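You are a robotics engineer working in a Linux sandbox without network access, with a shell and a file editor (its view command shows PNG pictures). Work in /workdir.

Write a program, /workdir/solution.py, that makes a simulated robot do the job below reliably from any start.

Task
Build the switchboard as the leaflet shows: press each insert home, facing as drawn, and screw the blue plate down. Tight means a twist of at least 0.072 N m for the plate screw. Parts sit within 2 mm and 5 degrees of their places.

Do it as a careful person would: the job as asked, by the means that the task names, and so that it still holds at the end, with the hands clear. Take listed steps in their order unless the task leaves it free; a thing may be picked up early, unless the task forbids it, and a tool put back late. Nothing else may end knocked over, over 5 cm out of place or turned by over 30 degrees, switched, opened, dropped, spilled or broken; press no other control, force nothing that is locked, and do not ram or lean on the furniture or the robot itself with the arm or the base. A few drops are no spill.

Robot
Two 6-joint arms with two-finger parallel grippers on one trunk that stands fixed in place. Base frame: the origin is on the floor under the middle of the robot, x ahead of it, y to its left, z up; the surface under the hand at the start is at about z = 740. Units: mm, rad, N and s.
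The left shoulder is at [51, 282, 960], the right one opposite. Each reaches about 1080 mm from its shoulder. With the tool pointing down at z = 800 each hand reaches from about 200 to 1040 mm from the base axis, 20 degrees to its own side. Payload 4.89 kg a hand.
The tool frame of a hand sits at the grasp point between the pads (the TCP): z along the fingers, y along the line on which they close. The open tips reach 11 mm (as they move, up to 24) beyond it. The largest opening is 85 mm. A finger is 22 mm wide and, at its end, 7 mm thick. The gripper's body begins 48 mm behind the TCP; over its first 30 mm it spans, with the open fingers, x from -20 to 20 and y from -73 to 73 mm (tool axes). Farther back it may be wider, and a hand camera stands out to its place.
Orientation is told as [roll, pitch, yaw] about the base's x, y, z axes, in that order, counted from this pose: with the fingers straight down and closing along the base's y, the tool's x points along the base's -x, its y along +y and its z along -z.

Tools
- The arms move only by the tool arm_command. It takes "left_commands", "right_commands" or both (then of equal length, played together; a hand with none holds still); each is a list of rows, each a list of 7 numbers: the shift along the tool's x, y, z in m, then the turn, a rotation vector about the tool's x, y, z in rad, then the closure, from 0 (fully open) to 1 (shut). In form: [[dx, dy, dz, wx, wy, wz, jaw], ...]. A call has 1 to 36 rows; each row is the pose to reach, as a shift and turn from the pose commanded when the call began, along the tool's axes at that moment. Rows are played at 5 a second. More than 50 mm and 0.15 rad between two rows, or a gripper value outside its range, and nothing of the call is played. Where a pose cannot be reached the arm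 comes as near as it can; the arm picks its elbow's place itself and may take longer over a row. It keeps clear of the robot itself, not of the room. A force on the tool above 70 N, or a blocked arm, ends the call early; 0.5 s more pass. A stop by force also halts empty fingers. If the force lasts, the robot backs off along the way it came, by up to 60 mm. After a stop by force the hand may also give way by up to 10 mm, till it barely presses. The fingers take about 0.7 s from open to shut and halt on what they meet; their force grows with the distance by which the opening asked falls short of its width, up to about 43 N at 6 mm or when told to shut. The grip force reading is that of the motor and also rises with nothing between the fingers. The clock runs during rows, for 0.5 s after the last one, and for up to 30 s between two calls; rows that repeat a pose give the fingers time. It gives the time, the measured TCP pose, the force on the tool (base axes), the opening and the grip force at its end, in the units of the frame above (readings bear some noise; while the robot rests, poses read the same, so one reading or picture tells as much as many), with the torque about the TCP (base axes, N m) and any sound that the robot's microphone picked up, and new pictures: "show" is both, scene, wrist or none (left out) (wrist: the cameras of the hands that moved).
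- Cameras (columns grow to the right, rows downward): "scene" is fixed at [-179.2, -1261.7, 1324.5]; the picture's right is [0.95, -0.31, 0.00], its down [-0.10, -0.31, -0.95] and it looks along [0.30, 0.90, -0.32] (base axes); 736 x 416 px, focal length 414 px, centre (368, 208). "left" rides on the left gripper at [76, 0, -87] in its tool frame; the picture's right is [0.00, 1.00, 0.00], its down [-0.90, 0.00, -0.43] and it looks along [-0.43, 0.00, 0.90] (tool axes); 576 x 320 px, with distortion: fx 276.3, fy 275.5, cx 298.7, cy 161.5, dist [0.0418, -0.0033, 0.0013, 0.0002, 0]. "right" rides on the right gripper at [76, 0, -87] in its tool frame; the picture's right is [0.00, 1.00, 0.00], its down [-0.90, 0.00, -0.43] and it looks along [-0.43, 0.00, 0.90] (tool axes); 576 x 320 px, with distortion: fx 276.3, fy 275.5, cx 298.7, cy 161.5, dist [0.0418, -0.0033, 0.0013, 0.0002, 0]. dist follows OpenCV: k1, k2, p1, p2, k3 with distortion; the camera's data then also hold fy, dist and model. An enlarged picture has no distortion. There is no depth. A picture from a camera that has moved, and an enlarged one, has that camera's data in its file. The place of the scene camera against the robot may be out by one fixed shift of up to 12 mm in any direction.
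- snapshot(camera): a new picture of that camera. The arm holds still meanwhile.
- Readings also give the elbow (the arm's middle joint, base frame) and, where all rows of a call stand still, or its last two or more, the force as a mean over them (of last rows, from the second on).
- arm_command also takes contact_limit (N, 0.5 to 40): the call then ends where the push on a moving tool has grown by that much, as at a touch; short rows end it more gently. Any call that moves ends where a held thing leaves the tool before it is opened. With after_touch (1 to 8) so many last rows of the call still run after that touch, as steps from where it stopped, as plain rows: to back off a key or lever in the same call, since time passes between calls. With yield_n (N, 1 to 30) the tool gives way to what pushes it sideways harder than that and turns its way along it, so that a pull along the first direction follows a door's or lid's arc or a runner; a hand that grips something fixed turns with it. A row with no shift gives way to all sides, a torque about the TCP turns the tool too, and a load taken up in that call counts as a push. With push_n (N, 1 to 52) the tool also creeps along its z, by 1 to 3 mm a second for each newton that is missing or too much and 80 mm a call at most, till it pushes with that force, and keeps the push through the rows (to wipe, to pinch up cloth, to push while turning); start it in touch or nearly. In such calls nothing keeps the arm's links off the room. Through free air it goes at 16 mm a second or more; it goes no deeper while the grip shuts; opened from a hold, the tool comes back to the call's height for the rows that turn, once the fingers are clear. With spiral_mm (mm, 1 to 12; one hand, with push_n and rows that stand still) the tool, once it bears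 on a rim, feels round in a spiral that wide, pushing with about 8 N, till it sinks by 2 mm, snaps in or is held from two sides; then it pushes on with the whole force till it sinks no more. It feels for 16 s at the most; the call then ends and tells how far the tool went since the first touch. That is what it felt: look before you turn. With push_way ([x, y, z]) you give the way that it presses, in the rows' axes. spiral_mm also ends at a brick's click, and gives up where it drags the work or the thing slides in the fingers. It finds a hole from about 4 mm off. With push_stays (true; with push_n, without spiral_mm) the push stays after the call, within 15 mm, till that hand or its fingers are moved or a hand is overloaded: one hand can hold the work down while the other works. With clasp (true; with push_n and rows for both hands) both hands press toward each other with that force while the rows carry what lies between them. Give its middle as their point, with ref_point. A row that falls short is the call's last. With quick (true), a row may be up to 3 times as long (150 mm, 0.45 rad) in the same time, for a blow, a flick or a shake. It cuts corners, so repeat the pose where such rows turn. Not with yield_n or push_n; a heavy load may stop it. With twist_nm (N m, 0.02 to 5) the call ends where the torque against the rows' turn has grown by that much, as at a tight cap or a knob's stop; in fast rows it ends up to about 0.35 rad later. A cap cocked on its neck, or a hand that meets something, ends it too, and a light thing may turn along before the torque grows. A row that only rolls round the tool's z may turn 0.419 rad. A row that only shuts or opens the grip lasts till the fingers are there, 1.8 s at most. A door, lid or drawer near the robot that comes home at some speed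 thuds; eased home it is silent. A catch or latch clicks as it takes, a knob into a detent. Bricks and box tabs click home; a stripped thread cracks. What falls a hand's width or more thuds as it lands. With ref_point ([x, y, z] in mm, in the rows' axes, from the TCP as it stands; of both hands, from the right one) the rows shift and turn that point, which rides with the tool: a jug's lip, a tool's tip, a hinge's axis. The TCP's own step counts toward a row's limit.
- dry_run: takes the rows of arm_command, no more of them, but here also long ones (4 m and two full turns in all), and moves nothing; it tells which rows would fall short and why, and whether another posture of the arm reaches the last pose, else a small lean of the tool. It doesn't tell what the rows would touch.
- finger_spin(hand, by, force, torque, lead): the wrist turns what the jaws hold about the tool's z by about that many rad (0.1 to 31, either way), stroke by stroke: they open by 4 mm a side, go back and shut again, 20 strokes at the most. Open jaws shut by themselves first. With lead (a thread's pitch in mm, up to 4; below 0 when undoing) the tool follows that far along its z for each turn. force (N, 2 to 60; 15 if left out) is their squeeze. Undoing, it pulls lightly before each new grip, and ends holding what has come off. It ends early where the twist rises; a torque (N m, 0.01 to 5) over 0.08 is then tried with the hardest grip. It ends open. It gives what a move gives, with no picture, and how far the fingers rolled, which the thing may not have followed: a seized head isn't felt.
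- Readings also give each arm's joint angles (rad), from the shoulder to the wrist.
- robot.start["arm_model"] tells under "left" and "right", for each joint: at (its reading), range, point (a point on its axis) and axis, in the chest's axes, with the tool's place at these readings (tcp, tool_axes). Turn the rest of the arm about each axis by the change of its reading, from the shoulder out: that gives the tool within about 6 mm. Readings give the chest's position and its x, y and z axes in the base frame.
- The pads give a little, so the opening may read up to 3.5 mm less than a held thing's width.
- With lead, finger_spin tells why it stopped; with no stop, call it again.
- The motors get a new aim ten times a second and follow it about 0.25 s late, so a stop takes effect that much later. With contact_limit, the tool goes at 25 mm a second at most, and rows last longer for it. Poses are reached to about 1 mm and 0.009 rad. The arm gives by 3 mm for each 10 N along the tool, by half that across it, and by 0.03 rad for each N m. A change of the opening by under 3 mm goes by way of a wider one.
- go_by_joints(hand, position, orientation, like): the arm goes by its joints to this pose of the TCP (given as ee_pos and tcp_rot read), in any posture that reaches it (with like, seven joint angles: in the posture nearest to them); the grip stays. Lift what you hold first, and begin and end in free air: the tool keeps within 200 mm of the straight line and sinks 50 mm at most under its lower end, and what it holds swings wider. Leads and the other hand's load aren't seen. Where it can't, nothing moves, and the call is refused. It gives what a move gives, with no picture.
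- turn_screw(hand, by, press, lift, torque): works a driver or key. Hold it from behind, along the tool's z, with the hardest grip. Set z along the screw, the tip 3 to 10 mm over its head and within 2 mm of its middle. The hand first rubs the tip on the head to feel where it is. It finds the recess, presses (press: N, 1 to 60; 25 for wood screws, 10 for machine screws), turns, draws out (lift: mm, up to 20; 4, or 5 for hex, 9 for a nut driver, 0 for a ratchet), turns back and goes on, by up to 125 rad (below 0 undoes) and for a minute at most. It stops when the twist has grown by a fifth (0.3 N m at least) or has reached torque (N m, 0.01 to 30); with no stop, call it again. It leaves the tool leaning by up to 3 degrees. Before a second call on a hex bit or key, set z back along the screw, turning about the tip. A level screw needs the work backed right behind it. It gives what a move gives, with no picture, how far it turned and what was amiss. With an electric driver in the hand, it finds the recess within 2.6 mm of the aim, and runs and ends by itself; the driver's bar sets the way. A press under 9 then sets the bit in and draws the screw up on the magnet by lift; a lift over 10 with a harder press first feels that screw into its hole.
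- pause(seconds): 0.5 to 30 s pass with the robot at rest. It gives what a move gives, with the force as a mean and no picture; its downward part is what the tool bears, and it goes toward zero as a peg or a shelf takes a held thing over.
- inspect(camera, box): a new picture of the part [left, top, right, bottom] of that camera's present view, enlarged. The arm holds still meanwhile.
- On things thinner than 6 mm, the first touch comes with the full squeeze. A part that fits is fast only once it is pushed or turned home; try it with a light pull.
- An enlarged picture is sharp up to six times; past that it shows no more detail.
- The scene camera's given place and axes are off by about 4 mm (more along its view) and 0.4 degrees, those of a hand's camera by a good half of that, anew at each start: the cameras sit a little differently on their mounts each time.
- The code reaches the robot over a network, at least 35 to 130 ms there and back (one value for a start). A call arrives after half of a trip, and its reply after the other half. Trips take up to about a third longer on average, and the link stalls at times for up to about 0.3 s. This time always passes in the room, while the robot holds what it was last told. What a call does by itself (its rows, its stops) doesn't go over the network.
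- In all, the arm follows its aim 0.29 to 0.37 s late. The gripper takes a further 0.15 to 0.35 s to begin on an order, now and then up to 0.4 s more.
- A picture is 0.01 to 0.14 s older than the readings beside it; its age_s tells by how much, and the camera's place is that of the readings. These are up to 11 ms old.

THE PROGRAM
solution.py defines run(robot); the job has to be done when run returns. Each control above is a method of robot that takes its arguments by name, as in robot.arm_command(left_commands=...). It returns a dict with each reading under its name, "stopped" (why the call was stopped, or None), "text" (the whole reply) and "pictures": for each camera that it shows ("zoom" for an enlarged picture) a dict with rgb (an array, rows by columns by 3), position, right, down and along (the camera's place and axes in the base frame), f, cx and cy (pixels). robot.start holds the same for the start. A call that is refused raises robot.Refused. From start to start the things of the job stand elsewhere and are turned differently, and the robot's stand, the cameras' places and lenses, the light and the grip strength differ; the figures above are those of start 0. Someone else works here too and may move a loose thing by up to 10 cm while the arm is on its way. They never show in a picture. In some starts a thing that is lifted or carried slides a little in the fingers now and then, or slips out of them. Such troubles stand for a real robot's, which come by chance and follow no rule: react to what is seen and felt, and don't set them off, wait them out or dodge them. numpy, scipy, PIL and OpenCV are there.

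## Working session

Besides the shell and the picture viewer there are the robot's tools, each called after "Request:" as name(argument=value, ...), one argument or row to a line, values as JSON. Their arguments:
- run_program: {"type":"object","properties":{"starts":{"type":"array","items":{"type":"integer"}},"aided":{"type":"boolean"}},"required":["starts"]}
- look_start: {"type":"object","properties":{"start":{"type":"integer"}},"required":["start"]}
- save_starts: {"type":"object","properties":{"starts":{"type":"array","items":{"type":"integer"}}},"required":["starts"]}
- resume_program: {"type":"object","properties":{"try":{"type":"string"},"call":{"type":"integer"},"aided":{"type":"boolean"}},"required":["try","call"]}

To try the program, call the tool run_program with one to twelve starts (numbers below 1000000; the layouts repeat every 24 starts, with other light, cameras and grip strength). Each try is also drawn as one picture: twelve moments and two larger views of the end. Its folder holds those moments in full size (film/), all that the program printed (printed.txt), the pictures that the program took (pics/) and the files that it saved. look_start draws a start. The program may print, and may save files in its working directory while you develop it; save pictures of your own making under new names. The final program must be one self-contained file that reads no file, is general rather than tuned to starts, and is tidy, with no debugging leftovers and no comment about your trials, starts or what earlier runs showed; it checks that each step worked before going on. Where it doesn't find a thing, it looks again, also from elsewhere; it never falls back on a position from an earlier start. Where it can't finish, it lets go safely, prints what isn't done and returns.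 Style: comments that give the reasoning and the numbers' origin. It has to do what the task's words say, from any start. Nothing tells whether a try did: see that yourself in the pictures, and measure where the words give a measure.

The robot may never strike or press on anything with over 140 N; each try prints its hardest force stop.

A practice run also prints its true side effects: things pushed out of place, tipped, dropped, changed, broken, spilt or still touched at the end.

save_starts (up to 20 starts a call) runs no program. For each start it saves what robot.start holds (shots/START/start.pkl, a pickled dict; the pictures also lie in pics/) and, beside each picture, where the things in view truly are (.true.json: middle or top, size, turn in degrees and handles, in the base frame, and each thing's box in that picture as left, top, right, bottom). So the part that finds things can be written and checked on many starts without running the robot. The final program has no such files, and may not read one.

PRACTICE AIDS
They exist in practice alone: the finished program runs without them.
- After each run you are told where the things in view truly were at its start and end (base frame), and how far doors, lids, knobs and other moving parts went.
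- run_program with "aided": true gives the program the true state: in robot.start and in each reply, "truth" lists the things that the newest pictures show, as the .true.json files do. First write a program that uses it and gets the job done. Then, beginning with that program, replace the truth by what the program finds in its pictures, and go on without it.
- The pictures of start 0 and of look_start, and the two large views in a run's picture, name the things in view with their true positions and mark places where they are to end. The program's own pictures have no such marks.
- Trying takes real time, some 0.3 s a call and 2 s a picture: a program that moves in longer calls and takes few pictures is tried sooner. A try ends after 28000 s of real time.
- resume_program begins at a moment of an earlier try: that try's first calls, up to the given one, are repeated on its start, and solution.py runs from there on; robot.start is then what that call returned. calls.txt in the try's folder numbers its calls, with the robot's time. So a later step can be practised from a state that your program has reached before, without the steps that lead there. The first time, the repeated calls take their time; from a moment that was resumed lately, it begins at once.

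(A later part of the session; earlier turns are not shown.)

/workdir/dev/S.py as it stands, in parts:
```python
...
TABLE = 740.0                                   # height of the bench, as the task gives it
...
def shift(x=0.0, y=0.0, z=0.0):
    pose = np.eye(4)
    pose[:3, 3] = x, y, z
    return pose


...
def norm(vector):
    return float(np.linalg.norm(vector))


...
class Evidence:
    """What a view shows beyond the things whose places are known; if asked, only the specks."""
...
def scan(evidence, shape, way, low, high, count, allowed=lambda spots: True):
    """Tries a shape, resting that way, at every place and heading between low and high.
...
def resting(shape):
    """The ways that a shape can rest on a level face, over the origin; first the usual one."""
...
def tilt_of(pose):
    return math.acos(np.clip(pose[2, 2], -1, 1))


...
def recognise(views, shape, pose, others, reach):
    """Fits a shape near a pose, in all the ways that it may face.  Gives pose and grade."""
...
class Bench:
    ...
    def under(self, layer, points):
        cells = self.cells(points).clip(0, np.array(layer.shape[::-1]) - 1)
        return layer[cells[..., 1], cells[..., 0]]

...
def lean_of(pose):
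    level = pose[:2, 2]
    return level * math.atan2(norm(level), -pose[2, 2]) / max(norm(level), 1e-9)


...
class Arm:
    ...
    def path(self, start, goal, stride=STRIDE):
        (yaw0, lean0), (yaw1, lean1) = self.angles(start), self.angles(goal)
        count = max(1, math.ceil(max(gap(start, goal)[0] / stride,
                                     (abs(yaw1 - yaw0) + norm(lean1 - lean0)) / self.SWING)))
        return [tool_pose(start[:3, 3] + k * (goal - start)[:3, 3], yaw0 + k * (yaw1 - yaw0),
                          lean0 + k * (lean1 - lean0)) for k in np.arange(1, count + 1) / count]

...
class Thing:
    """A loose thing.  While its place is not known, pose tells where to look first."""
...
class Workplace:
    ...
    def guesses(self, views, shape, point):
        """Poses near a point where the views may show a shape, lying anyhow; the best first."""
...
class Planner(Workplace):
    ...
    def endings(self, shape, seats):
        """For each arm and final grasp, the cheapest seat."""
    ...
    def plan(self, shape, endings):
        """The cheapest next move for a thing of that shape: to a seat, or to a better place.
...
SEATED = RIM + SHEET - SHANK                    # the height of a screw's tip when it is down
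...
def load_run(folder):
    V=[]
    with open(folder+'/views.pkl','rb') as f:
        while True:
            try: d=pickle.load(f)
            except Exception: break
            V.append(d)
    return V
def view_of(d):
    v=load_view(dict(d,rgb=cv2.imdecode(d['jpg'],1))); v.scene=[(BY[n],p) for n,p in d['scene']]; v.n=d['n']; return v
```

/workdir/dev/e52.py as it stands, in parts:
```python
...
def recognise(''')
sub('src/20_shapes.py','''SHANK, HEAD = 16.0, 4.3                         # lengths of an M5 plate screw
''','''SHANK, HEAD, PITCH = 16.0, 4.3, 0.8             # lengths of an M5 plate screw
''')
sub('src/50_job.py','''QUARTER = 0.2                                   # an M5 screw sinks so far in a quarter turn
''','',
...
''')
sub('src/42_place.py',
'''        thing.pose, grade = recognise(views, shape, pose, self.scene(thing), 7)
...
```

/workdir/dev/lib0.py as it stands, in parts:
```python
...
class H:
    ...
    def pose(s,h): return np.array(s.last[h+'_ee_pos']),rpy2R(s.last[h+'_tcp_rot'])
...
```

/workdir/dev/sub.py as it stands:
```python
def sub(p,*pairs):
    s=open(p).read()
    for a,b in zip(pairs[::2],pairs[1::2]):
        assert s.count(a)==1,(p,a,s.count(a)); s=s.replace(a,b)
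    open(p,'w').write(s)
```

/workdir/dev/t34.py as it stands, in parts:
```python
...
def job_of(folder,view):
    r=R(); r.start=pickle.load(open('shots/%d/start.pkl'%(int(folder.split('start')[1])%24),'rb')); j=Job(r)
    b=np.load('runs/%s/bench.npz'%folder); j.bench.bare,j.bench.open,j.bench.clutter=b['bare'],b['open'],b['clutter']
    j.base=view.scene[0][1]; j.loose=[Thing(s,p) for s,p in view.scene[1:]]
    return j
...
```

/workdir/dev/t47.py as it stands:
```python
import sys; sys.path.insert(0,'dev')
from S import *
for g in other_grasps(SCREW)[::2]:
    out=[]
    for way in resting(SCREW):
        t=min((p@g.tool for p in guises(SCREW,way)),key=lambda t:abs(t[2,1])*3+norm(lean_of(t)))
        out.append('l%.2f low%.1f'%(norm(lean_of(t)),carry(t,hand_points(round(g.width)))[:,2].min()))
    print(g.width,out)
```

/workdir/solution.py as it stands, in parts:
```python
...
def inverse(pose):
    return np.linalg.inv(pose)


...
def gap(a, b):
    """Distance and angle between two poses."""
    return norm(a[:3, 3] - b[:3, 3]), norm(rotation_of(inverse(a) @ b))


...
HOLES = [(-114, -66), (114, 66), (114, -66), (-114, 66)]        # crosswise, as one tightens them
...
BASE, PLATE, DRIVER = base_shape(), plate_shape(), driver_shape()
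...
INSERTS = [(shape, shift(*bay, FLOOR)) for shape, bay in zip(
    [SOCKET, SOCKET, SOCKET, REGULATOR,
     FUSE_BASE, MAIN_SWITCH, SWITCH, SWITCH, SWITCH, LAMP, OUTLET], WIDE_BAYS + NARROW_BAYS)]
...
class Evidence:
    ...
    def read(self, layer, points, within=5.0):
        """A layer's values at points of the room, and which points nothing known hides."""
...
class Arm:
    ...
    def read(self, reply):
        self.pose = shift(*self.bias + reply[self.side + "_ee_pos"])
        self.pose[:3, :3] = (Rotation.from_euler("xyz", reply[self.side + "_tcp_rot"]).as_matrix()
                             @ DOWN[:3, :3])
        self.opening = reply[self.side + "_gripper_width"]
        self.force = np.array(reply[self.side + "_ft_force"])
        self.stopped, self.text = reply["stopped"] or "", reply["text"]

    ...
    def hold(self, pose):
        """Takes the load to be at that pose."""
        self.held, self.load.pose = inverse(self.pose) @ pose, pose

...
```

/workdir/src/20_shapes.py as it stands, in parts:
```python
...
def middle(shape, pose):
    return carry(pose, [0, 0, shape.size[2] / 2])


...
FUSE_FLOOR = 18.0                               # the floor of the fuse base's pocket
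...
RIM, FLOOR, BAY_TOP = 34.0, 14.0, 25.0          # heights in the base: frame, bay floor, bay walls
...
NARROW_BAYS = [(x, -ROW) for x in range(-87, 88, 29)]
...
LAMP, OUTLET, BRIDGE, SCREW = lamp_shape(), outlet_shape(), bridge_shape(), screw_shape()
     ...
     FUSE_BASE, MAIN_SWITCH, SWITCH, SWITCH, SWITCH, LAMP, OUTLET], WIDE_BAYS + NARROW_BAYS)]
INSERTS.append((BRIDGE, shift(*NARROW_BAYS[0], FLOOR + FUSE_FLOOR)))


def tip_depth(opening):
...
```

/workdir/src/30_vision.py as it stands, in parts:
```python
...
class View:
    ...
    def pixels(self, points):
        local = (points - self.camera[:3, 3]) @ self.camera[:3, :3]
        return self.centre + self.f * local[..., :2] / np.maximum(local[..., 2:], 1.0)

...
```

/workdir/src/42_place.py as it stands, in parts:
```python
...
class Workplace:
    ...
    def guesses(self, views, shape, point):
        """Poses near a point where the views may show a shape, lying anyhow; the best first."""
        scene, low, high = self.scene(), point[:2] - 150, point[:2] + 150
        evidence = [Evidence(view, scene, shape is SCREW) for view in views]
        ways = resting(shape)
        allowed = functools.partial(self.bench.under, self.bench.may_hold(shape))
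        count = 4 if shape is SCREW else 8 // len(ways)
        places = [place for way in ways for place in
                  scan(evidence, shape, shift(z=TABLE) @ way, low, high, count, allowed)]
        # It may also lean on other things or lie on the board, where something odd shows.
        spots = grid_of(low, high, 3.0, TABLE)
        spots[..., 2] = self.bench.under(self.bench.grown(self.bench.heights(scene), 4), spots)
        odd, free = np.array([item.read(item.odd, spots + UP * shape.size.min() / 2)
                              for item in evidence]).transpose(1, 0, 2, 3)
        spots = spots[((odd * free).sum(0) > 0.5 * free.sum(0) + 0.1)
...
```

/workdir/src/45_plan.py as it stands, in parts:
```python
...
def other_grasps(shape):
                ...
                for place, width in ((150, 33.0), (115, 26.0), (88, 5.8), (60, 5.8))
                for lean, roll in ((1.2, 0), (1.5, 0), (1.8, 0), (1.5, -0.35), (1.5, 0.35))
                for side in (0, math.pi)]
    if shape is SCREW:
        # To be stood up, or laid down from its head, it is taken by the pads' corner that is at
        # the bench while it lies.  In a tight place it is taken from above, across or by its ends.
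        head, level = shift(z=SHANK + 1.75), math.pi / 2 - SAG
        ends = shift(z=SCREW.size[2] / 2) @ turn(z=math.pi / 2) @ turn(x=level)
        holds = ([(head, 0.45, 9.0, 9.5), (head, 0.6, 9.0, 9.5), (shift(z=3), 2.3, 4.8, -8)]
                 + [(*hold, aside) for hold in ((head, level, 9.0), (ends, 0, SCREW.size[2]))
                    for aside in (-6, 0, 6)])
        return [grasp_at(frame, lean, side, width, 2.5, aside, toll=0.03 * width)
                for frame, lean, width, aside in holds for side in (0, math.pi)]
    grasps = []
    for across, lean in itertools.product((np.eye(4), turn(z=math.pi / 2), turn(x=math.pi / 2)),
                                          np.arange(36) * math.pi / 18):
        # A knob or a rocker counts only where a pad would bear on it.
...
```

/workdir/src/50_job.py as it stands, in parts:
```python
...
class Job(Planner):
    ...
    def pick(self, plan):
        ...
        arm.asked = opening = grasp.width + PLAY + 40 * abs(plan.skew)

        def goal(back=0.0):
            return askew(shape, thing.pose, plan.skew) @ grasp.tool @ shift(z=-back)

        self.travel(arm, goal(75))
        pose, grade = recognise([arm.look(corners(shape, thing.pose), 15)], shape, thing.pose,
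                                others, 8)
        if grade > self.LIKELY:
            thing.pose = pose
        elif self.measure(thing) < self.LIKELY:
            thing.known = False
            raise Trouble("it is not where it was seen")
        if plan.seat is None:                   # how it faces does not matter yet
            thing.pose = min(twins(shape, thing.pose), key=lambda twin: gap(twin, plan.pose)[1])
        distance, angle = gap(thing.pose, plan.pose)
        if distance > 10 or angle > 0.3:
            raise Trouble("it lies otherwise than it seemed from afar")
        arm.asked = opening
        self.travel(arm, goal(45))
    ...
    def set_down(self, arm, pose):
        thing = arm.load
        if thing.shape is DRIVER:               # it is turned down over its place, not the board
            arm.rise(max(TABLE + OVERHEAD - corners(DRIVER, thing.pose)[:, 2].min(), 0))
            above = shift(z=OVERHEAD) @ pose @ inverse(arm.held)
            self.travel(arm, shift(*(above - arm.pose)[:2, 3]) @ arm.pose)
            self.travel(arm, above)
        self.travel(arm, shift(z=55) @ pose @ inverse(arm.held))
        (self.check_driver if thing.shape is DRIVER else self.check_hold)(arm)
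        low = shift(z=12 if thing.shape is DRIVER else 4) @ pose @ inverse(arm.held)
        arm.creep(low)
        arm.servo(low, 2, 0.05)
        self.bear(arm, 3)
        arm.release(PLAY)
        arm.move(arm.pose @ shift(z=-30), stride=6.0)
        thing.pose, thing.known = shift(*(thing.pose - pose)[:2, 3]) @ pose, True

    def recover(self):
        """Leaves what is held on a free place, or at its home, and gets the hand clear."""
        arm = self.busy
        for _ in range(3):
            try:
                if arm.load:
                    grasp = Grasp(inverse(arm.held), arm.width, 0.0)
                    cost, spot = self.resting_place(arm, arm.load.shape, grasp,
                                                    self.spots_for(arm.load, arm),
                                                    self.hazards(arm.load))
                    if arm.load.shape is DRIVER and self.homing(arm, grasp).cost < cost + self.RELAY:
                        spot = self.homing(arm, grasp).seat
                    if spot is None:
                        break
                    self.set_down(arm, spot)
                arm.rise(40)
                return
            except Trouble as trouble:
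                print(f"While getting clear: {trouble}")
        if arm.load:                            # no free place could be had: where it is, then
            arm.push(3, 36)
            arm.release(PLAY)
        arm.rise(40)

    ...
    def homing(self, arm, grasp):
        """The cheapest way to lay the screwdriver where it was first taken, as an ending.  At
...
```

```bash
cd /workdir && sed -i 's/other_grasps(SCREW)\[::2\]/other_grasps(SCREW)[:6]/' dev/t47.py && python3 dev/t47.py
cat > dev/t48.py <<'EOF'
import sys,re; sys.path.insert(0,'dev')
from t34 import *
for s,ns,p in (4,[27,28,29],(460,79)),(4,[122,123,124],(734,-88)),(13,[31,32,33],(859,-241)),(10,[27,28,29],(579,-281)):
    V=load_run('runs/036_start%d'%s); W=[view_of(V[n]) for n in ns]; j=job_of('036_start%d'%s,W[0]); sc=W[-1].scene
    p=np.array(p,float); t0=time.time(); G=j.guesses(W,SCREW,np.r_[p,TABLE]); print(s,[np.r_[middle(SCREW,g)[:2],tilt_of(g)].round(1) for g in G[:5]],time.time()-t0)
    print('  open',j.bench.under(j.bench.open,np.array([468,53.])))
    th=Thing(SCREW,G[0]); j.loose=[t for t in j.loose if t.shape is not SCREW]+[th]
    for k in range(3):
        t0=time.time(); pl=j.plan(SCREW,j.endings(SCREW,[shift(114,66,SEATED)])); print('   plan %.1f'%pl.cost,pl.arm.side,pl.grasp.width,'lean %.2f'%norm(lean_of(pl.pose@pl.grasp.tool)),pl.spot is not None and (pl.spot[:3,3].round(),round(tilt_of(pl.spot),2)),'%.0fs'%(time.time()-t0))
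        if pl.spot is None: break
        th.pose=pl.spot
EOF
python3 dev/t48.py
```

```text
9.0 ['l0.45 low5.9', 'l0.97 low-18.7', 'l2.69 low-202.1']
9.0 ['l0.45 low5.9', 'l0.97 low1.5', 'l2.69 low-202.1']
9.0 ['l0.60 low3.4', 'l0.82 low1.0', 'l2.54 low-190.4']
9.0 ['l0.60 low3.4', 'l0.82 low1.3', 'l2.54 low-190.4']
4.8 ['l2.30 low-163.3', 'l0.88 low-2.0', 'l0.84 low-2.4']
4.8 ['l2.30 low-164.7', 'l0.88 low-10.1', 'l0.84 low0.8']
4 [array([592.9,  31.1,   1.4]), array([406.4,  77. ,   1.4]), array([590.9,  30.5,   0. ]), array([488. , 134.2,   1.4]), array([503.8, 229.9,   3.1])] 7.0462377071380615
  open True
   plan 92.6 left 9.0 lean 1.04 (array([540.,  80., 740.]), 0.0) 13s
   plan 0.1 right 9.0 lean 0.00 False 1s
4 [array([731.4, -81. ,   0. ]), array([730. , -44.8,   3.1]), array([731.6, -81.2,   1.4]), array([731.4, -81. ,   0. ]), array([726.8, -37.1,   1.4])] 7.905584096908569
  open True
   plan 0.5 right 9.0 lean 0.10 False 1s
13 [array([ 853.7, -272.3,    3.1]), array([ 853.7, -272.3,    3.1]), array([ 885.4, -182.6,    1.4]), array([ 882.1, -186.4,    0. ]), array([ 882.1, -186.4,    0. ])] 7.607788801193237
  open False
   plan 29.0 right 4.8 lean 0.84 (array([ 860., -290.,  742.]), 1.42) 10s
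   plan 5.5 right 9.0 lean 0.97 (array([ 860., -280.,  740.]), 0.0) 7s
   plan 0.1 right 9.0 lean 0.00 False 0s
10 [array([ 588.5, -292.5,    1.4]), array([ 588.5, -293.7,    3.1]), array([ 588.5, -293.7,    3.1]), array([ 588.6, -292.8,    1.6]), array([ 588.6, -292.8,    1.6])] 17.059317588806152
  open False
   plan 5.5 right 9.0 lean 0.97 (array([ 580., -280.,  740.]), 0.0) 20s
   plan 0.1 right 9.0 lean 0.00 False 1s
```

```bash
cd /workdir && sed -i 's/(shift(z=3), 2.3, 4.8, -8)/(shift(z=3), 2.37, 4.8, -8)/' src/45_plan.py && dev/mk.sh && python3 dev/t47.py | tail -2
cat > dev/t49.py <<'EOF'
import sys,re; sys.path.insert(0,'dev')
from t34 import *
ims=[]
for s,ns,p,q in (4,[27,28,29],(460,79),(468,53)),(4,[122,123,124],(734,-88),(731,-82)):
    V=load_run('runs/036_start%d'%s); W=[view_of(V[n]) for n in ns]; j=job_of('036_start%d'%s,W[0]); sc=W[-1].scene
    ev=[Evidence(v,sc,True) for v in W]; p=np.array(p,float); q=np.array(q,float); print(s)
    for way in resting(SCREW):
        R=scan(ev,SCREW,shift(z=TABLE)@way,p-150,p+150,12,lambda q:j.bench.under(j.bench.open,q))
        print('  ',' '.join('%s%.2f'%('*' if norm(middle(SCREW,pose)[:2]-q)<9 else '',l) for pose,l in R))
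        for pose,l in R:
            if norm(middle(SCREW,pose)[:2]-q)<9: r,g=recognise(W,SCREW,pose,sc,4); print('      ',middle(SCREW,r).round(),round(tilt_of(r),1),'g%.2f'%g)
    row=[]
    for v,e in zip(W,ev):
        x,y=v.pixels(np.r_[q,745]).astype(int); 
        row+=[cv2.resize(a[max(y-25,0):y+25,x-25:x+25].astype(np.uint8),(200,200),interpolation=cv2.INTER_CUBIC) for a in (v.rgb[...,::-1],np.dstack([e.odd*255]*3))]
    ims.append(np.hstack(row))
cv2.imwrite('/tmp/a.png',np.vstack(ims))
EOF
python3 dev/t49.py
```

```text
4.8 ['l2.37 low-172.3', 'l0.95 low-2.0', 'l0.77 low1.5']
4.8 ['l2.37 low-172.3', 'l0.95 low-19.3', 'l0.77 low1.5']
4
   0.73 0.62 0.52 0.52 0.44 0.40 *0.37 0.33 0.29 0.28 0.28 0.27
       [468.  53. 750.] 3.1 g0.91
   0.81 0.61 0.54 0.46 0.42 0.39 0.37 *0.36 0.36 0.30 0.28 0.26
       [469.  52. 744.] 1.4 g0.38
   0.76 0.66 0.64 0.46 *0.40 0.32 0.29 0.28 0.25
       [468.  53. 750.] 3.1 g0.91
4
   *0.67 0.57 0.49 0.44 0.38 0.37 0.31 0.31 0.31 0.31 0.30 0.30
       [731. -81. 750.] 0.0 g0.55
   0.58 *0.57 *0.38 0.32 0.30 0.28 0.28
       [732. -81. 744.] 1.4 g0.55
       [732. -81. 744.] 1.4 g0.55
   *0.53 0.43 0.34 0.30 *0.29 0.25 0.25
       [731. -81. 750.] 0.0 g0.55
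       [731. -81. 750.] 0.0 g0.59
```

View /tmp/a.png

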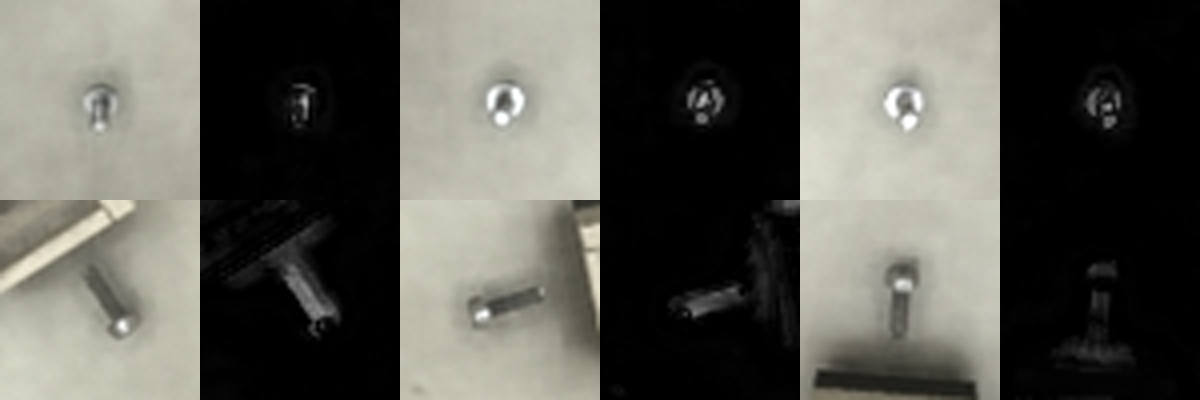

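```bash
cd /workdir && python3 - <<'EOF'
import sys; sys.path.insert(0,'dev')
from sub import sub
sub('src/42_place.py','count = 4 if shape is SCREW else 8 // len(ways)','count = 8 if shape is SCREW else 8 // len(ways)')
EOF
dev/mk.sh dev/fast.py dev/sh.py dev/wrap.py; python3 dev/t48.py | head -1
```

```text
4 [array([592.9,  31.1,   1.4]), array([467.9,  52.6,   3.1]), array([467.9,  52.6,   3.1]), array([406.4,  77. ,   1.4]), array([590.9,  30.5,   0. ])] 10.632822751998901
```

Request:
run_program(
  starts=[4,13,15,19],
)

```text
start 4: the program ran to its end; ended at 657 s after 271 calls; force stops 0; side effects: none; picture: runs/037_start4/film.png
truly, at the start (base frame, mm): wooden switchboard base middle [582.0, -95.0, 757.0], turned -93.0 degrees; blue face plate middle [589.0, -313.0, 746.0], turned 0.0 degrees; three pin socket middle [716.0, 106.0, 755.0], turned 170.0 degrees; three pin socket middle [487.0, 231.0, 755.0], turned -123.0 degrees; three pin socket middle [780.0, 293.0, 755.0], turned -162.0 degrees; iron regulator middle [445.0, 325.0, 759.0], turned 127.0 degrees; fuse base middle [711.0, -56.0, 755.0], turned 127.0 degrees; cream switch middle [390.0, -254.0, 757.0], turned 4.0 degrees; cream switch middle [650.0, 83.0, 757.0], turned -131.0 degrees; green pilot lamp middle [543.0, 309.0, 756.0], turned 149.0 degrees; black charging outlet middle [588.0, 197.0, 755.0], turned 12.0 degrees; white fuse bridge middle [494.0, 141.0, 752.0], turned -122.0 degrees; plate screw middle [578.0, 137.0, 750.0], turned -165.0 degrees; cross screwdriver middle [536.0, -466.0, 755.0], turned 7.0 degrees; yellow phone middle [480.0, 465.0, 748.0], turned -178.0 degrees; headset middle [635.0, 490.0, 748.0], turned -6.0 degrees
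truly, at the end (base frame, mm): wooden switchboard base middle [582.0, -96.0, 757.0], turned -93.0 degrees; blue face plate middle [589.0, -313.0, 746.0], turned 0.0 degrees; three pin socket middle [716.0, 106.0, 755.0], turned 170.0 degrees; three pin socket middle [487.0, 231.0, 755.0], turned -123.0 degrees; three pin socket middle [780.0, 293.0, 755.0], turned -162.0 degrees; iron regulator middle [445.0, 325.0, 759.0], turned 127.0 degrees; fuse base middle [711.0, -56.0, 755.0], turned 127.0 degrees; red main switch middle [394.0, 244.0, 757.0], turned -29.0 degrees; cream switch middle [390.0, -254.0, 757.0], turned 4.0 degrees; cream switch middle [389.0, 66.0, 757.0], turned 122.0 degrees; cream switch middle [650.0, 83.0, 757.0], turned -131.0 degrees; green pilot lamp middle [543.0, 309.0, 756.0], turned 149.0 degrees; black charging outlet middle [588.0, 197.0, 755.0], turned 12.0 degrees; white fuse bridge middle [494.0, 141.0, 752.0], turned -122.0 degrees; plate screw middle [510.0, -206.0, 776.0], turned -35.0 degrees; plate screw middle [578.0, 137.0, 750.0], turned -165.0 degrees
640s real, 163s cpu, 192 calls, 81 views
DROP at
DONE
DROP at
DONE
DROP at
DONE

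start 13: the program ran to its end; ended at 544 s after 245 calls; force stops 0; side effects: none; picture: runs/037_start13/film.png
truly, at the start (base frame, mm): wooden switchboard base middle [713.0, -236.0, 757.0], turned -92.0 degrees; blue face plate middle [695.0, -492.0, 746.0], turned -8.0 degrees; three pin socket middle [786.0, 99.0, 755.0], turned -56.0 degrees; three pin socket middle [835.0, 4.0, 755.0], turned 81.0 degrees; three pin socket middle [860.0, 217.0, 755.0], turned 110.0 degrees; iron regulator middle [625.0, -17.0, 759.0], turned -178.0 degrees; fuse base middle [815.0, -67.0, 755.0], turned -161.0 degrees; red main switch middle [630.0, 131.0, 757.0], turned -173.0 degrees; cream switch middle [986.0, 88.0, 757.0], turned 82.0 degrees; cream switch middle [902.0, -170.0, 757.0], turned 133.0 degrees; cream switch middle [866.0, 133.0, 757.0], turned -20.0 degrees; green pilot lamp middle [731.0, 22.0, 756.0], turned -125.0 degrees; black charging outlet middle [554.0, -28.0, 755.0], turned 170.0 degrees; white fuse bridge middle [715.0, 106.0, 752.0], turned 100.0 degrees; plate screw middle [571.0, 132.0, 750.0], turned 142.0 degrees; plate screw middle [606.0, -296.0, 750.0], turned -65.0 degrees
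truly, at the end (base frame, mm): wooden switchboard base middle [713.0, -236.0, 757.0], turned -92.0 degrees; blue face plate middle [695.0, -492.0, 746.0], turned -8.0 degrees; three pin socket middle [786.0, 99.0, 755.0], turned -56.0 degrees; three pin socket middle [835.0, 4.0, 755.0], turned 81.0 degrees; three pin socket middle [860.0, 217.0, 755.0], turned 110.0 degrees; iron regulator middle [625.0, -17.0, 759.0], turned -178.0 degrees; fuse base middle [815.0, -67.0, 755.0], turned -161.0 degrees; red main switch middle [630.0, 131.0, 757.0], turned -173.0 degrees; cream switch middle [986.0, 88.0, 757.0], turned 82.0 degrees; cream switch middle [902.0, -170.0, 757.0], turned 133.0 degrees; cream switch middle [866.0, 133.0, 757.0], turned -20.0 degrees; green pilot lamp middle [731.0, 22.0, 756.0], turned -125.0 degrees; black charging outlet middle [554.0, -28.0, 755.0], turned 170.0 degrees; white fuse bridge middle [715.0, 106.0, 752.0], turned 100.0 degrees; plate screw middle [571.0, 132.0, 750.0], turned 142.0 degrees; plate screw middle [652.0, -119.0, 776.0], turned 29.0 degrees
523s real, 112s cpu, 178 calls, 69 views
DROP at
DONE
DROP at
DONE
DROP at
DONE

start 15: the program ran to its end; ended at 806 s after 327 calls; force stops 0; side effects: none; picture: runs/037_start15/film.png
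truly, at the start (base frame, mm): wooden switchboard base middle [743.0, -17.0, 757.0], turned -89.0 degrees; blue face plate middle [695.0, -280.0, 746.0], turned 0.0 degrees; three pin socket middle [863.0, 220.0, 755.0], turned -128.0 degrees; three pin socket middle [732.0, 311.0, 755.0], turned -88.0 degrees; three pin socket middle [883.0, 121.0, 755.0], turned -59.0 degrees; iron regulator middle [775.0, 229.0, 759.0], turned -147.0 degrees; fuse base middle [879.0, 352.0, 755.0], turned 58.0 degrees; red main switch middle [589.0, 209.0, 757.0], turned -173.0 degrees; cream switch middle [883.0, -113.0, 757.0], turned -136.0 degrees; cream switch middle [527.0, 148.0, 757.0], turned 2.0 degrees; cream switch middle [569.0, 285.0, 757.0], turned 101.0 degrees; green pilot lamp middle [653.0, 268.0, 756.0], turned -23.0 degrees; black charging outlet middle [671.0, 162.0, 755.0], turned -119.0 degrees; white fuse bridge middle [604.0, 98.0, 752.0], turned -158.0 degrees; plate screw middle [620.0, -176.0, 750.0], turned 10.0 degrees; plate screw middle [520.0, 83.0, 750.0], turned -16.0 degrees
truly, at the end (base frame, mm): wooden switchboard base middle [743.0, -16.0, 757.0], turned -90.0 degrees; blue face plate middle [695.0, -280.0, 746.0], turned 0.0 degrees; three pin socket middle [863.0, 220.0, 755.0], turned -128.0 degrees; three pin socket middle [732.0, 311.0, 755.0], turned -88.0 degrees; three pin socket middle [883.0, 121.0, 755.0], turned -59.0 degrees; iron regulator middle [775.0, 229.0, 759.0], turned -147.0 degrees; fuse base middle [879.0, 352.0, 755.0], turned 58.0 degrees; red main switch middle [589.0, 209.0, 757.0], turned -173.0 degrees; cream switch middle [883.0, -113.0, 757.0], turned -136.0 degrees; cream switch middle [569.0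, 285.0, 757.0], turned 101.0 degrees; green pilot lamp middle [653.0, 268.0, 756.0], turned -23.0 degrees; black charging outlet middle [671.0, 162.0, 755.0], turned -119.0 degrees; white fuse bridge middle [604.0, 98.0, 752.0], turned -158.0 degrees; plate screw middle [676.0, 97.0, 776.0], turned -126.0 degrees; green cell middle [691.0, -667.0, 779.0], turned -90.0 degrees; rusty cell middle [691.0, -619.0, 779.0], turned -90.0 degrees
741s real, 189s cpu, 234 calls, 95 views
DROP at
DONE
DROP at
The screw: the right arm stopped short (stopped in row 13 (right hand): the forc
The screw: the fingers closed to 0 mm, not 5; trying again.
DONE
DROP at

start 19: the program ran to its end; ended at 887 s after 359 calls; force stops 0; side effects: none; picture: runs/037_start19/film.png
truly, at the start (base frame, mm): wooden switchboard base middle [570.0, 30.0, 757.0], turned -98.0 degrees; blue face plate middle [540.0, -358.0, 746.0], turned 0.0 degrees; three pin socket middle [643.0, 234.0, 755.0], turned -61.0 degrees; three pin socket middle [450.0, 224.0, 755.0], turned 50.0 degrees; three pin socket middle [419.0, 62.0, 755.0], turned -158.0 degrees; iron regulator middle [529.0, 388.0, 759.0], turned 171.0 degrees; fuse base middle [717.0, 83.0, 755.0], turned -154.0 degrees; red main switch middle [394.0, 363.0, 757.0], turned -38.0 degrees; cream switch middle [545.0, 229.0, 757.0], turned 152.0 degrees; cream switch middle [719.0, 215.0, 757.0], turned 73.0 degrees; cream switch middle [619.0, 334.0, 757.0], turned -147.0 degrees; green pilot lamp middle [437.0, 159.0, 756.0], turned -106.0 degrees; black charging outlet middle [866.0, 170.0, 755.0], turned 22.0 degrees; white fuse bridge middle [486.0, 293.0, 752.0], turned 27.0 degrees; plate screw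 middle [648.0, -191.0, 750.0], turned 65.0 degrees; plate screw middle [591.0, -241.0, 750.0], turned -50.0 degrees
truly, at the end (base frame, mm): wooden switchboard base middle [570.0, 30.0, 757.0], turned -99.0 degrees; blue face plate middle [540.0, -358.0, 746.0], turned 0.0 degrees; three pin socket middle [643.0, 234.0, 755.0], turned -61.0 degrees; three pin socket middle [450.0, 224.0, 755.0], turned 50.0 degrees; three pin socket middle [419.0, 62.0, 755.0], turned -158.0 degrees; iron regulator middle [529.0, 388.0, 759.0], turned 171.0 degrees; fuse base middle [717.0, 83.0, 755.0], turned -154.0 degrees; cream switch middle [545.0, 229.0, 757.0], turned 152.0 degrees; cream switch middle [719.0, 215.0, 757.0], turned 73.0 degrees; cream switch middle [619.0, 334.0, 757.0], turned -147.0 degrees; green pilot lamp middle [437.0, 159.0, 756.0], turned -106.0 degrees; black charging outlet middle [866.0, 170.0, 755.0], turned 22.0 degrees; white fuse bridge middle [486.0, 293.0, 752.0], turned 27.0 degrees; plate screw middle [618.0, -93.0, 776.0], turned -157.0 degrees; plate screw middle [591.0, -241.0, 750.0], turned -50.0 degrees; green cell middle [541.0, -717.0, 779.0], turned -90.0 degrees
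798s real, 212s cpu, 257 calls, 104 views
DROP at
DONE
DROP at
The screw: the fingers closed to 0 mm, not 9; trying again.
DONE
DROP at
DONE
```

```bash
cd /workdir; for s in 4 13 15 19; do echo "=== $s"; grep -nE "DROP|DONE|FAILED|The screw|< measure|> pick" runs/037_start$s/out.txt | sed -n '/DROP/,$p' | sed 's/seat(.*//' | cut -c1-170; done; grep -n -B14 -A22 "stopped short" runs/037_start15/out.txt | grep -v "< plan" | cut -c1-170 | head -60
```

```text
=== 4
39:DROP at [457.6  81.9 795.5]
78:  232    < measure screw(441.9 143.3 742.2 y-67.3 t81.4) -> 0.77 
80:  232   > pick Plan(5.65 right screw(441.9 143.3 742.2 y-67.3 t81.4) w9 [453.4 115.6 764.9 y-67 l0.97] spot(540.0 80.0 740.0 y-150.0 t0.0))
99:  291   > pick Plan(0.06 right screw(538.6 79.9 740.0 y-150.0 t0.0) w9 [538.6 79.9 777.6 y30 l0.00] 
122:DONE
125:  325  > pick Plan(0.09 right screw(456.0 -176.1 740.0 y-0.0 t0.0) w9 [456.0 -176.1 777.6 y15 l0.00] 
133:DROP at [ 738.6 -119.9  817.4]
172:  398    < measure screw(730.2 -116.9 742.2 y75.2 t81.4) -> 0.75 
174:  398   > pick Plan(11.57 right screw(730.2 -116.9 742.2 y75.2 t81.4) w9 [734.6 -100.0 766.4 y75 l0.00] spot(531.3 75.0 742.2 y-150.0 t81.4))
193:  463   > pick Plan(5.46 right screw(531.2 75.6 742.2 y-150.0 t81.4) w9 [554.5 89.1 766.5 y30 l0.82] spot(540.0 80.0 740.0 y180.0 t0.0))
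212:  507   > pick Plan(0.09 right screw(540.4 79.9 740.0 y180.0 t0.0) w9 [540.4 79.9 777.6 y30 l0.00] 
235:DONE
238:  545  > pick Plan(0.47 right screw(358.4 -43.8 740.0 y-0.0 t0.0) w9 [360.0 -43.8 778.5 y-0 l0.10] 
246:DROP at [ 740.  -157.6  802.6]
280:  602    < measure screw(740.3 -158.0 740.0 y-0.0 t0.0) -> 0.79 
282:  602   > pick Plan(0.14 right screw(740.3 -158.0 740.0 y-0.0 t0.0) w9 [740.3 -158.0 777.6 y15 l0.00] 
305:DONE
=== 13
39:DROP at [ 859.6 -239.6  815.9]
73:  207    < measure screw(859.4 -239.1 740.0 y-0.0 t0.0) -> 0.86 
75:  207   > pick Plan(0.07 right screw(859.4 -239.1 740.0 y-0.0 t0.0) w9 [859.4 -239.1 777.6 y-0 l0.00] 
98:DONE
101:  255  > pick Plan(0.08 right screw(866.6 -299.3 740.0 y-0.0 t0.0) w9 [866.6 -299.3 777.6 y-0 l0.00] 
109:DROP at [ 859.4 -279.   807.1]
139:  310    < measure screw(859.7 -280.1 740.0 y-0.0 t0.0) -> 0.85 
141:  310   > pick Plan(0.08 right screw(859.7 -280.1 740.0 y-0.0 t0.0) w9 [859.7 -280.1 777.6 y-0 l0.00] 
164:DONE
167:  357  > pick Plan(0.11 right screw(617.9 -86.4 740.0 y-0.0 t0.0) w9 [617.9 -86.4 777.6 y15 l0.00] 
175:DROP at [ 859.  -241.   792.1]
214:  432    < measure screw(863.0 -203.1 742.2 y-101.2 t81.4) -> 0.77 
216:  432   > pick Plan(5.56 right screw(863.0 -203.1 742.2 y-101.2 t81.4) w9 [857.2 -232.6 764.9 y-101 l0.97] spot(860.0 -240.0 740.0 y180.0 t0.0))
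235:  490   > pick Plan(0.11 right screw(859.5 -239.6 740.0 y180.0 t0.0) w9 [859.5 -239.6 777.6 y-0 l0.00] 
258:DONE
=== 15
43:DROP at [ 538.4 -160.3  814.1]
72:  218    < measure screw(536.0 -134.2 742.2 y-74.9 t81.4) -> 0.84 
74:  218   > pick Plan(5.55 right screw(536.0 -134.2 742.2 y-74.9 t81.4) w9 [543.8 -163.2 764.9 y-75 l0.97] spot(620.0 -120.0 740.0 y-150.0 t0.0))
93:  273   > pick Plan(0.05 right screw(619.7 -119.0 740.0 y-150.0 t0.0) w9 [619.7 -119.0 777.6 y15 l0.00] 
116:DONE
119:  318  > pick Plan(0.10 right screw(619.4 -175.4 740.0 y-0.0 t0.0) w9 [619.4 -175.4 777.6 y15 l0.00] 
127:DROP at [ 540.2 -159.   820.2]
146:  378    < measure screw(533.2 -126.6 760.3 y-0.0 t180.0) -> 0.84 
148:  378   > pick Plan(21.50 right screw(533.2 -126.6 760.3 y-0.0 t180.0) w5 [538.6 -146.6 767.1 y105 l0.77] spot(620.0 -130.0 742.2 y-90.0 t81.4))
162:The screw: the right arm stopped short (stopped in row 13 (right hand): the force on the tool changed by as much as was asked; the commanded pose now lies on the row'
175:  445   > pick Plan(21.49 right screw(620.7 -120.0 760.3 y60.0 t180.0) w5 [610.4 -137.9 767.1 y60 l0.77] spot(625.0 -168.7 742.2 y-60.0 t81.4))
183:The screw: the fingers closed to 0 mm, not 5; trying again.
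212:  531    < measure screw(637.2 -92.7 742.2 y-111.5 t81.4) -> 0.90 
214:  531   > pick Plan(5.67 right screw(637.2 -92.7 742.2 y-111.5 t81.4) w9 [627.3 -117.7 766.5 y-112 l0.82] spot(620.0 -120.0 740.0 y-150.0 t0.0))
233:  597   > pick Plan(0.09 right screw(619.0 -119.8 740.0 y-150.0 t0.0) w9 [619.0 -119.8 777.6 y15 l0.00] 
256:DONE
259:  632  > pick Plan(0.13 right screw(552.1 -105.3 740.0 y-0.0 t0.0) w9 [552.1 -105.3 777.6 y15 l0.00] 
267:DROP at [ 580.1 -119.4  817.6]
293:  701    < measure screw(579.9 -118.0 742.2 y-71.0 t81.4) -> 0.72 
295:  701   > pick Plan(5.57 right screw(579.9 -118.0 742.2 y-71.0 t81.4) w9 [589.7 -146.3 764.9 y-71 l0.97] spot(580.0 -120.0 740.0 y-150.0 t0.0))
314:  757   > pick Plan(0.13 right screw(580.5 -118.7 740.0 y-150.0 t0.0) w9 [580.5 -118.7 777.6 y15 l0.00] 
336:DONE
=== 19
47:DROP at [ 579.4 -160.   812.2]
86:  283    < measure screw(581.3 -160.4 742.2 y-46.1 t81.4) -> 0.79 
88:  283   > pick Plan(5.39 right screw(581.3 -160.4 742.2 y-46.1 t81.4) w9 [602.1 -182.0 764.9 y-46 l0.97] spot(580.0 -160.0 740.0 y180.0 t0.0))
107:  346   > pick Plan(0.01 right screw(580.2 -159.5 740.0 y180.0 t0.0) w9 [580.2 -159.5 777.6 y15 l0.00] 
130:DONE
133:  383  > pick Plan(0.11 right screw(459.6 -168.8 740.0 y-0.0 t0.0) w9 [459.6 -168.8 777.6 y15 l0.00] 
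141:DROP at [ 457.6 -200.3  817.2]
175:  454    < measure screw(446.0 -164.4 742.2 y103.9 t81.4) -> 0.78 
177:  454   > pick Plan(5.86 right screw(446.0 -164.4 742.2 y103.9 t81.4) w9 [439.5 -138.3 766.5 y104 l0.82] spot(500.0 -160.0 740.0 y-150.0 t0.0))
185:The screw: the fingers closed to 0 mm, not 9; trying again.
214:  548    < measure screw(444.0 -144.9 742.2 y-57.9 t81.4) -> 0.69 
216:  548   > pick Plan(5.57 right screw(444.0 -144.9 742.2 y-57.9 t81.4) w9 [459.9 -170.3 764.8 y-58 l0.97] spot(500.0 -160.0 740.0 y-150.0 t0.0))
235:  606   > pick Plan(0.11 right screw(499.7 -158.7 740.0 y-150.0 t0.0) w9 [499.7 -158.7 777.6 y15 l0.00] 
258:DONE
261:  652  > pick Plan(0.13 right screw(647.7 -190.7 740.0 y-0.0 t0.0) w9 [647.7 -190.7 777.6 y15 l0.00] 
269:DROP at [701.3  -0.8 820.4]
303:  722    < measure screw(681.9 54.9 742.2 y107.8 t81.4) -> 0.73 
305:  722   > pick Plan(11.81 right screw(681.9 54.9 742.2 y107.8 t81.4) w20 [684.5 66.3 765.3 y18 l0.00] spot(700.0 -10.0 742.2 y-90.0 t81.4))
324:  780   > pick Plan(5.61 right screw(700.2 -10.1 742.2 y-90.0 t81.4) w9 [700.2 16.8 766.5 y90 l0.82] spot(700.0 0.0 740.0 y180.0 t0.0))
343:  832   > pick Plan(0.13 right screw(699.4 -0.3 740.0 y180.0 t0.0) w9 [699.4 -0.3 777.6 y30 l0.00] 
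366:DONE
148-  378   > pick Plan(21.50 right screw(533.2 -126.6 760.3 y-0.0 t180.0) w5 [538.6 -146.6 767.1 y105 l0.77] spot(620.0 -130.0 742.2 y-90.0 t81.4))
149-  394      rec [v53] screw (532.4 -123.3 760.3 y105.0 t180.0) d [-0.8  3.3  0. ] 0.0 g0.66
150-  404    < servo (537.8 -143.3 767.1 y105.0 t135.8) 0.60 0.02 -> None [-0.2 -0.5 -0.1]
151-  404      fit [v54] screw (532.7 -125.0 760.3 y105.0 t180.0) d [ 0.3 -1.7 -0. ] 0.0 g0.67
152-  405    < servo (538.1 -145.0 767.1 y105.0 t135.8) 1.00 0.04 -> None [ 0.5  0.8 -0. ]
153-  407    < grip 0 -> None tq-0.02 [538.5 -144.2 767.1 y105 l0.77] F[-0.3  0.5  0.1] w3.9  
154-  408    < comes_up right -> True 
155-  408   > set_down right (620.0 -130.0 742.2 y-90.0 t81.4)
156-  417       fit [v56] screw (620.1 -129.5 804.0 y-90.2 t81.4) d [-0.   0.   6.1] 0.0 g0.55
157-  417       fit [v56] screw (620.1 -129.5 793.9 y-90.2 t81.4) d [0. 0. 0.] 0.0 g0.00
158-  417       fit [v56] screw (620.2 -128.1 796.0 y-90.2 t59.0) d [0.1 0.  1.8] 22.3 g0.00
159-  417       fit [v56] screw (620.1 -129.5 793.9 y-90.2 t81.4) d [0. 0. 0.] 0.0 g0.00
160-  417    < check_hold right -> None [  -4.7   -0.    15.3    0.  -135.8   -0. ]
161:  420   ! set_down the right arm stopped short (stopped in row 13 (right hand): the force on the tool changed by as much as was asked; the commanded pose now lies on 
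162:The screw: the right arm stopped short (stopped in row 13 (right hand): the force on the tool changed by as much as was asked; the commanded pose now lies on the row'
163-  420   > recover
164-  420    > set_down right (620.0 -120.0 760.3 y60.0 t180.0)
165-  428        fit [v57] screw (619.6 -120.3 816.2 y60.3 t179.7) d [-0.   0.   0.2] 0.0 g0.00
166-  428        fit [v57] screw (619.6 -120.3 812.0 y60.3 t179.7) d [-0.  0. -0.] 0.0 g0.27
167-  428        fit [v57] screw (620.1 -119.4 816.5 y60.3 t174.4) d [-0.   0.   0.5] 5.7 g0.35
168-  428        fit [v57] screw (619.6 -120.2 812.0 y60.3 t179.7) d [-0.  0. -0.] 0.3 g0.27
169-  428     < check_hold right -> None [  -4.7   -0.    15.3    0.  -135.8   -0. ]
170-  433     < servo (613.0 -132.1 772.0 y60.0 t135.8) 2 0.05 -> None [ 0.1 -0.4 -0.4]
171-  436     < push 3 10 -> None tq0.00 [613.6 -132.1 767.1 y60 l0.77] F[0.7 0.3 2.2] w3.9  
172-  438     < push 3 10 -> None tq-0.01 [613.7 -132.1 767.1 y60 l0.77] F[-0.4  0.3  2.1] w3.9  
173-  442     < grip 12.80 -> None tq-0.01 [613.7 -132.1 766.0 y60 l0.77] F[-0.3 -0.2 -0.3] w12.9  
175-  445   > pick Plan(21.49 right screw(620.7 -120.0 760.3 y60.0 t180.0) w5 [610.4 -137.9 767.1 y60 l0.77] spot(625.0 -168.7 742.2 y-60.0 t81.4))
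176-  460      rec [v58] screw (621.0 -118.4 760.3 y60.0 t180.0) d [ 0.3  1.6 -0. ] 0.0 g0.56
177-  469    < servo (610.6 -136.3 767.1 y60.0 t135.8) 0.60 0.02 -> None [ 0.1 -0.3 -0.1]
178-  469      fit [v59] screw (620.1 -119.6 760.3 y60.0 t180.0) d [-0.9 -1.2 -0. ] 0.0 g0.70
179-  470    < servo (609.7 -137.5 767.1 y60.0 t135.8) 1.00 0.04 -> None [-0.5  0.4  0.1]
180-  472    < grip 0 -> None tq0.03 [609.3 -137.2 767.5 y60 l0.77] F[-0.1 -0.6 -0.3] w0.0  
181-  474    < grip 12.80 -> None tq0.02 [609.3 -137.2 767.5 y60 l0.77] F[-0.7 -0.4  0.3] w12.5  
182-  474   ! pick the fingers closed to 0 mm, not 5
183-The screw: the fingers closed to 0 mm, not 5; trying again.
184-  474   > recover
```

```bash
cd /workdir && python3 - <<'EOF'
import sys; sys.path.insert(0,'dev')
from sub import sub
sub('src/50_job.py',
'''        if grade > self.LIKELY:
            arm.hold(seen)
            if gap(seen, pose)[1] > 0.2:
''','''        if grade > self.LIKELY and seen[2, 3] < pose[2, 3] + 3:        # nothing slides upward
            arm.hold(seen)
            if gap(seen, pose)[1] > 0.2:
''',
'''        low = shift(z=12 if thing.shape is DRIVER else 4) @ pose @ inverse(arm.held)
''','''        low = shift(z=12) @ pose @ inverse(arm.held)
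''',
'''                    if arm.load.shape is DRIVER and self.homing(arm, grasp).cost < cost + self.RELAY:
                        spot = self.homing(arm, grasp).seat
''','''                    if arm.load.shape is DRIVER:
                        home = self.homing(arm, grasp)
                        spot = home.seat if home.cost < cost + self.RELAY else spot
''',
'''    except Trouble as trouble:
        left = [thing.shape.name for thing in job.loose] if job.loose or job.fitted else ["all"]
        print(f"Stopped: {trouble}.  Not put in: {', '.join(left) or 'nothing'}.  "
              f"Screws tight: {job.tight} of 4.")
''','''    except Exception as trouble:                # whatever it was, the hands still have to let go
        parts = [shape for shape, _ in INSERTS] + [PLATE] + [SCREW] * len(HOLES)
        left = ", ".join(shape.name for shape in parts[len(job.fitted):]) or "nothing"
        print(f"Stopped: {trouble}.  Not put in: {left}.  Screws tight: {job.tight} of 4.")
''')
EOF
dev/mk.sh; awk 'length>100{print FILENAME":"FNR": "length": "$0}' src/*.py; python3 -m pyflakes solution.py 2>&1 | head; python3 - <<'EOF'
import re,collections,ast
s=open('/workdir/solution.py').read(); t=ast.parse(s)
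names=collections.Counter(re.findall(r'\w+',s))
for n in ast.walk(t):
    if isinstance(n,(ast.FunctionDef,ast.ClassDef)) and names[n.name]<2: print('unused def',n.name)
    if isinstance(n,ast.Name) and isinstance(n.ctx,ast.Store) and names[n.id]<2: print('unused',n.id)
    if isinstance(n,ast.Attribute) and isinstance(n.ctx,ast.Store) and names[n.attr]<2: print('unused attr',n.attr)
    if isinstance(n,ast.FunctionDef):
        used={x.id for x in ast.walk(n) if isinstance(x,ast.Name) and isinstance(x.ctx,ast.Load)}
        for x in ast.walk(n):
            if isinstance(x,ast.Name) and isinstance(x.ctx,ast.Store) and x.id not in used and x.id!='_': print('local',n.name,x.id)
        for a in n.args.args:
            if a.arg not in used and a.arg not in('self','_'): print('arg',n.name,a.arg)
EOF
grep -h "does not show as home" runs/034_start*/out.txt | sort | uniq -c
```

```text
src/35_search.py:283: 101:     reach = max(reach, 8) if shape is DRIVER else reach         # a long thing's ends lie farther off
src/42_place.py:256: 101:         wanted = collections.Counter([PLATE, DRIVER] + [shape for shape, _ in INSERTS] + [SCREW] * 4)
src/45_plan.py:21: 101:     """A grasp that closes along the frame's y and leans about it, the tips depth past its origin."""
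python3.13: No module named pyflakes
unused def run
```

```bash
cd /workdir && python3 - <<'EOF'
import sys; sys.path.insert(0,'dev')
from sub import sub
sub('src/35_search.py','else reach         # a long thing\'s ends lie farther off','else reach         # a long thing\'s ends are off more')
sub('src/42_place.py','''        wanted = collections.Counter([PLATE, DRIVER] + [shape for shape, _ in INSERTS] + [SCREW] * 4)
''','''        wanted = collections.Counter([DRIVER, *PARTS])
''')
sub('src/45_plan.py','"""A grasp that closes along the frame\'s y and leans about it, the tips depth past its origin."""','"""A grasp that closes along the frame\'s y and leans about it; its tips pass it by depth."""')
sub('src/20_shapes.py','''INSERTS.append((BRIDGE, shift(*NARROW_BAYS[0], FLOOR + FUSE_FLOOR)))
''','''INSERTS.append((BRIDGE, shift(*NARROW_BAYS[0], FLOOR + FUSE_FLOOR)))
PARTS = [shape for shape, _ in INSERTS] + [PLATE] + [SCREW] * len(HOLES)
''')
sub('src/50_job.py','''        parts = [shape for shape, _ in INSERTS] + [PLATE] + [SCREW] * len(HOLES)
        left = ", ".join(shape.name for shape in parts[len(job.fitted):]) or "nothing"
''','''        left = ", ".join(shape.name for shape in PARTS[len(job.fitted):]) or "nothing"
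''')
EOF
dev/mk.sh dev/wrap.py; awk 'length>100{print FILENAME":"FNR": "length": "$0}' src/*.py; python3 -c "import ast;ast.parse(open('solution.py').read())"; rm -rf src_038; cp -r src src_038; df -h /workdir | tail -1; free -m
```

```text
/dev/vda        252G  7.8G   74G  10% /
               total        used        free      shared  buff/cache   available
Mem:            3987         409        3443          13         384        3577
Swap:              0           0           0
```

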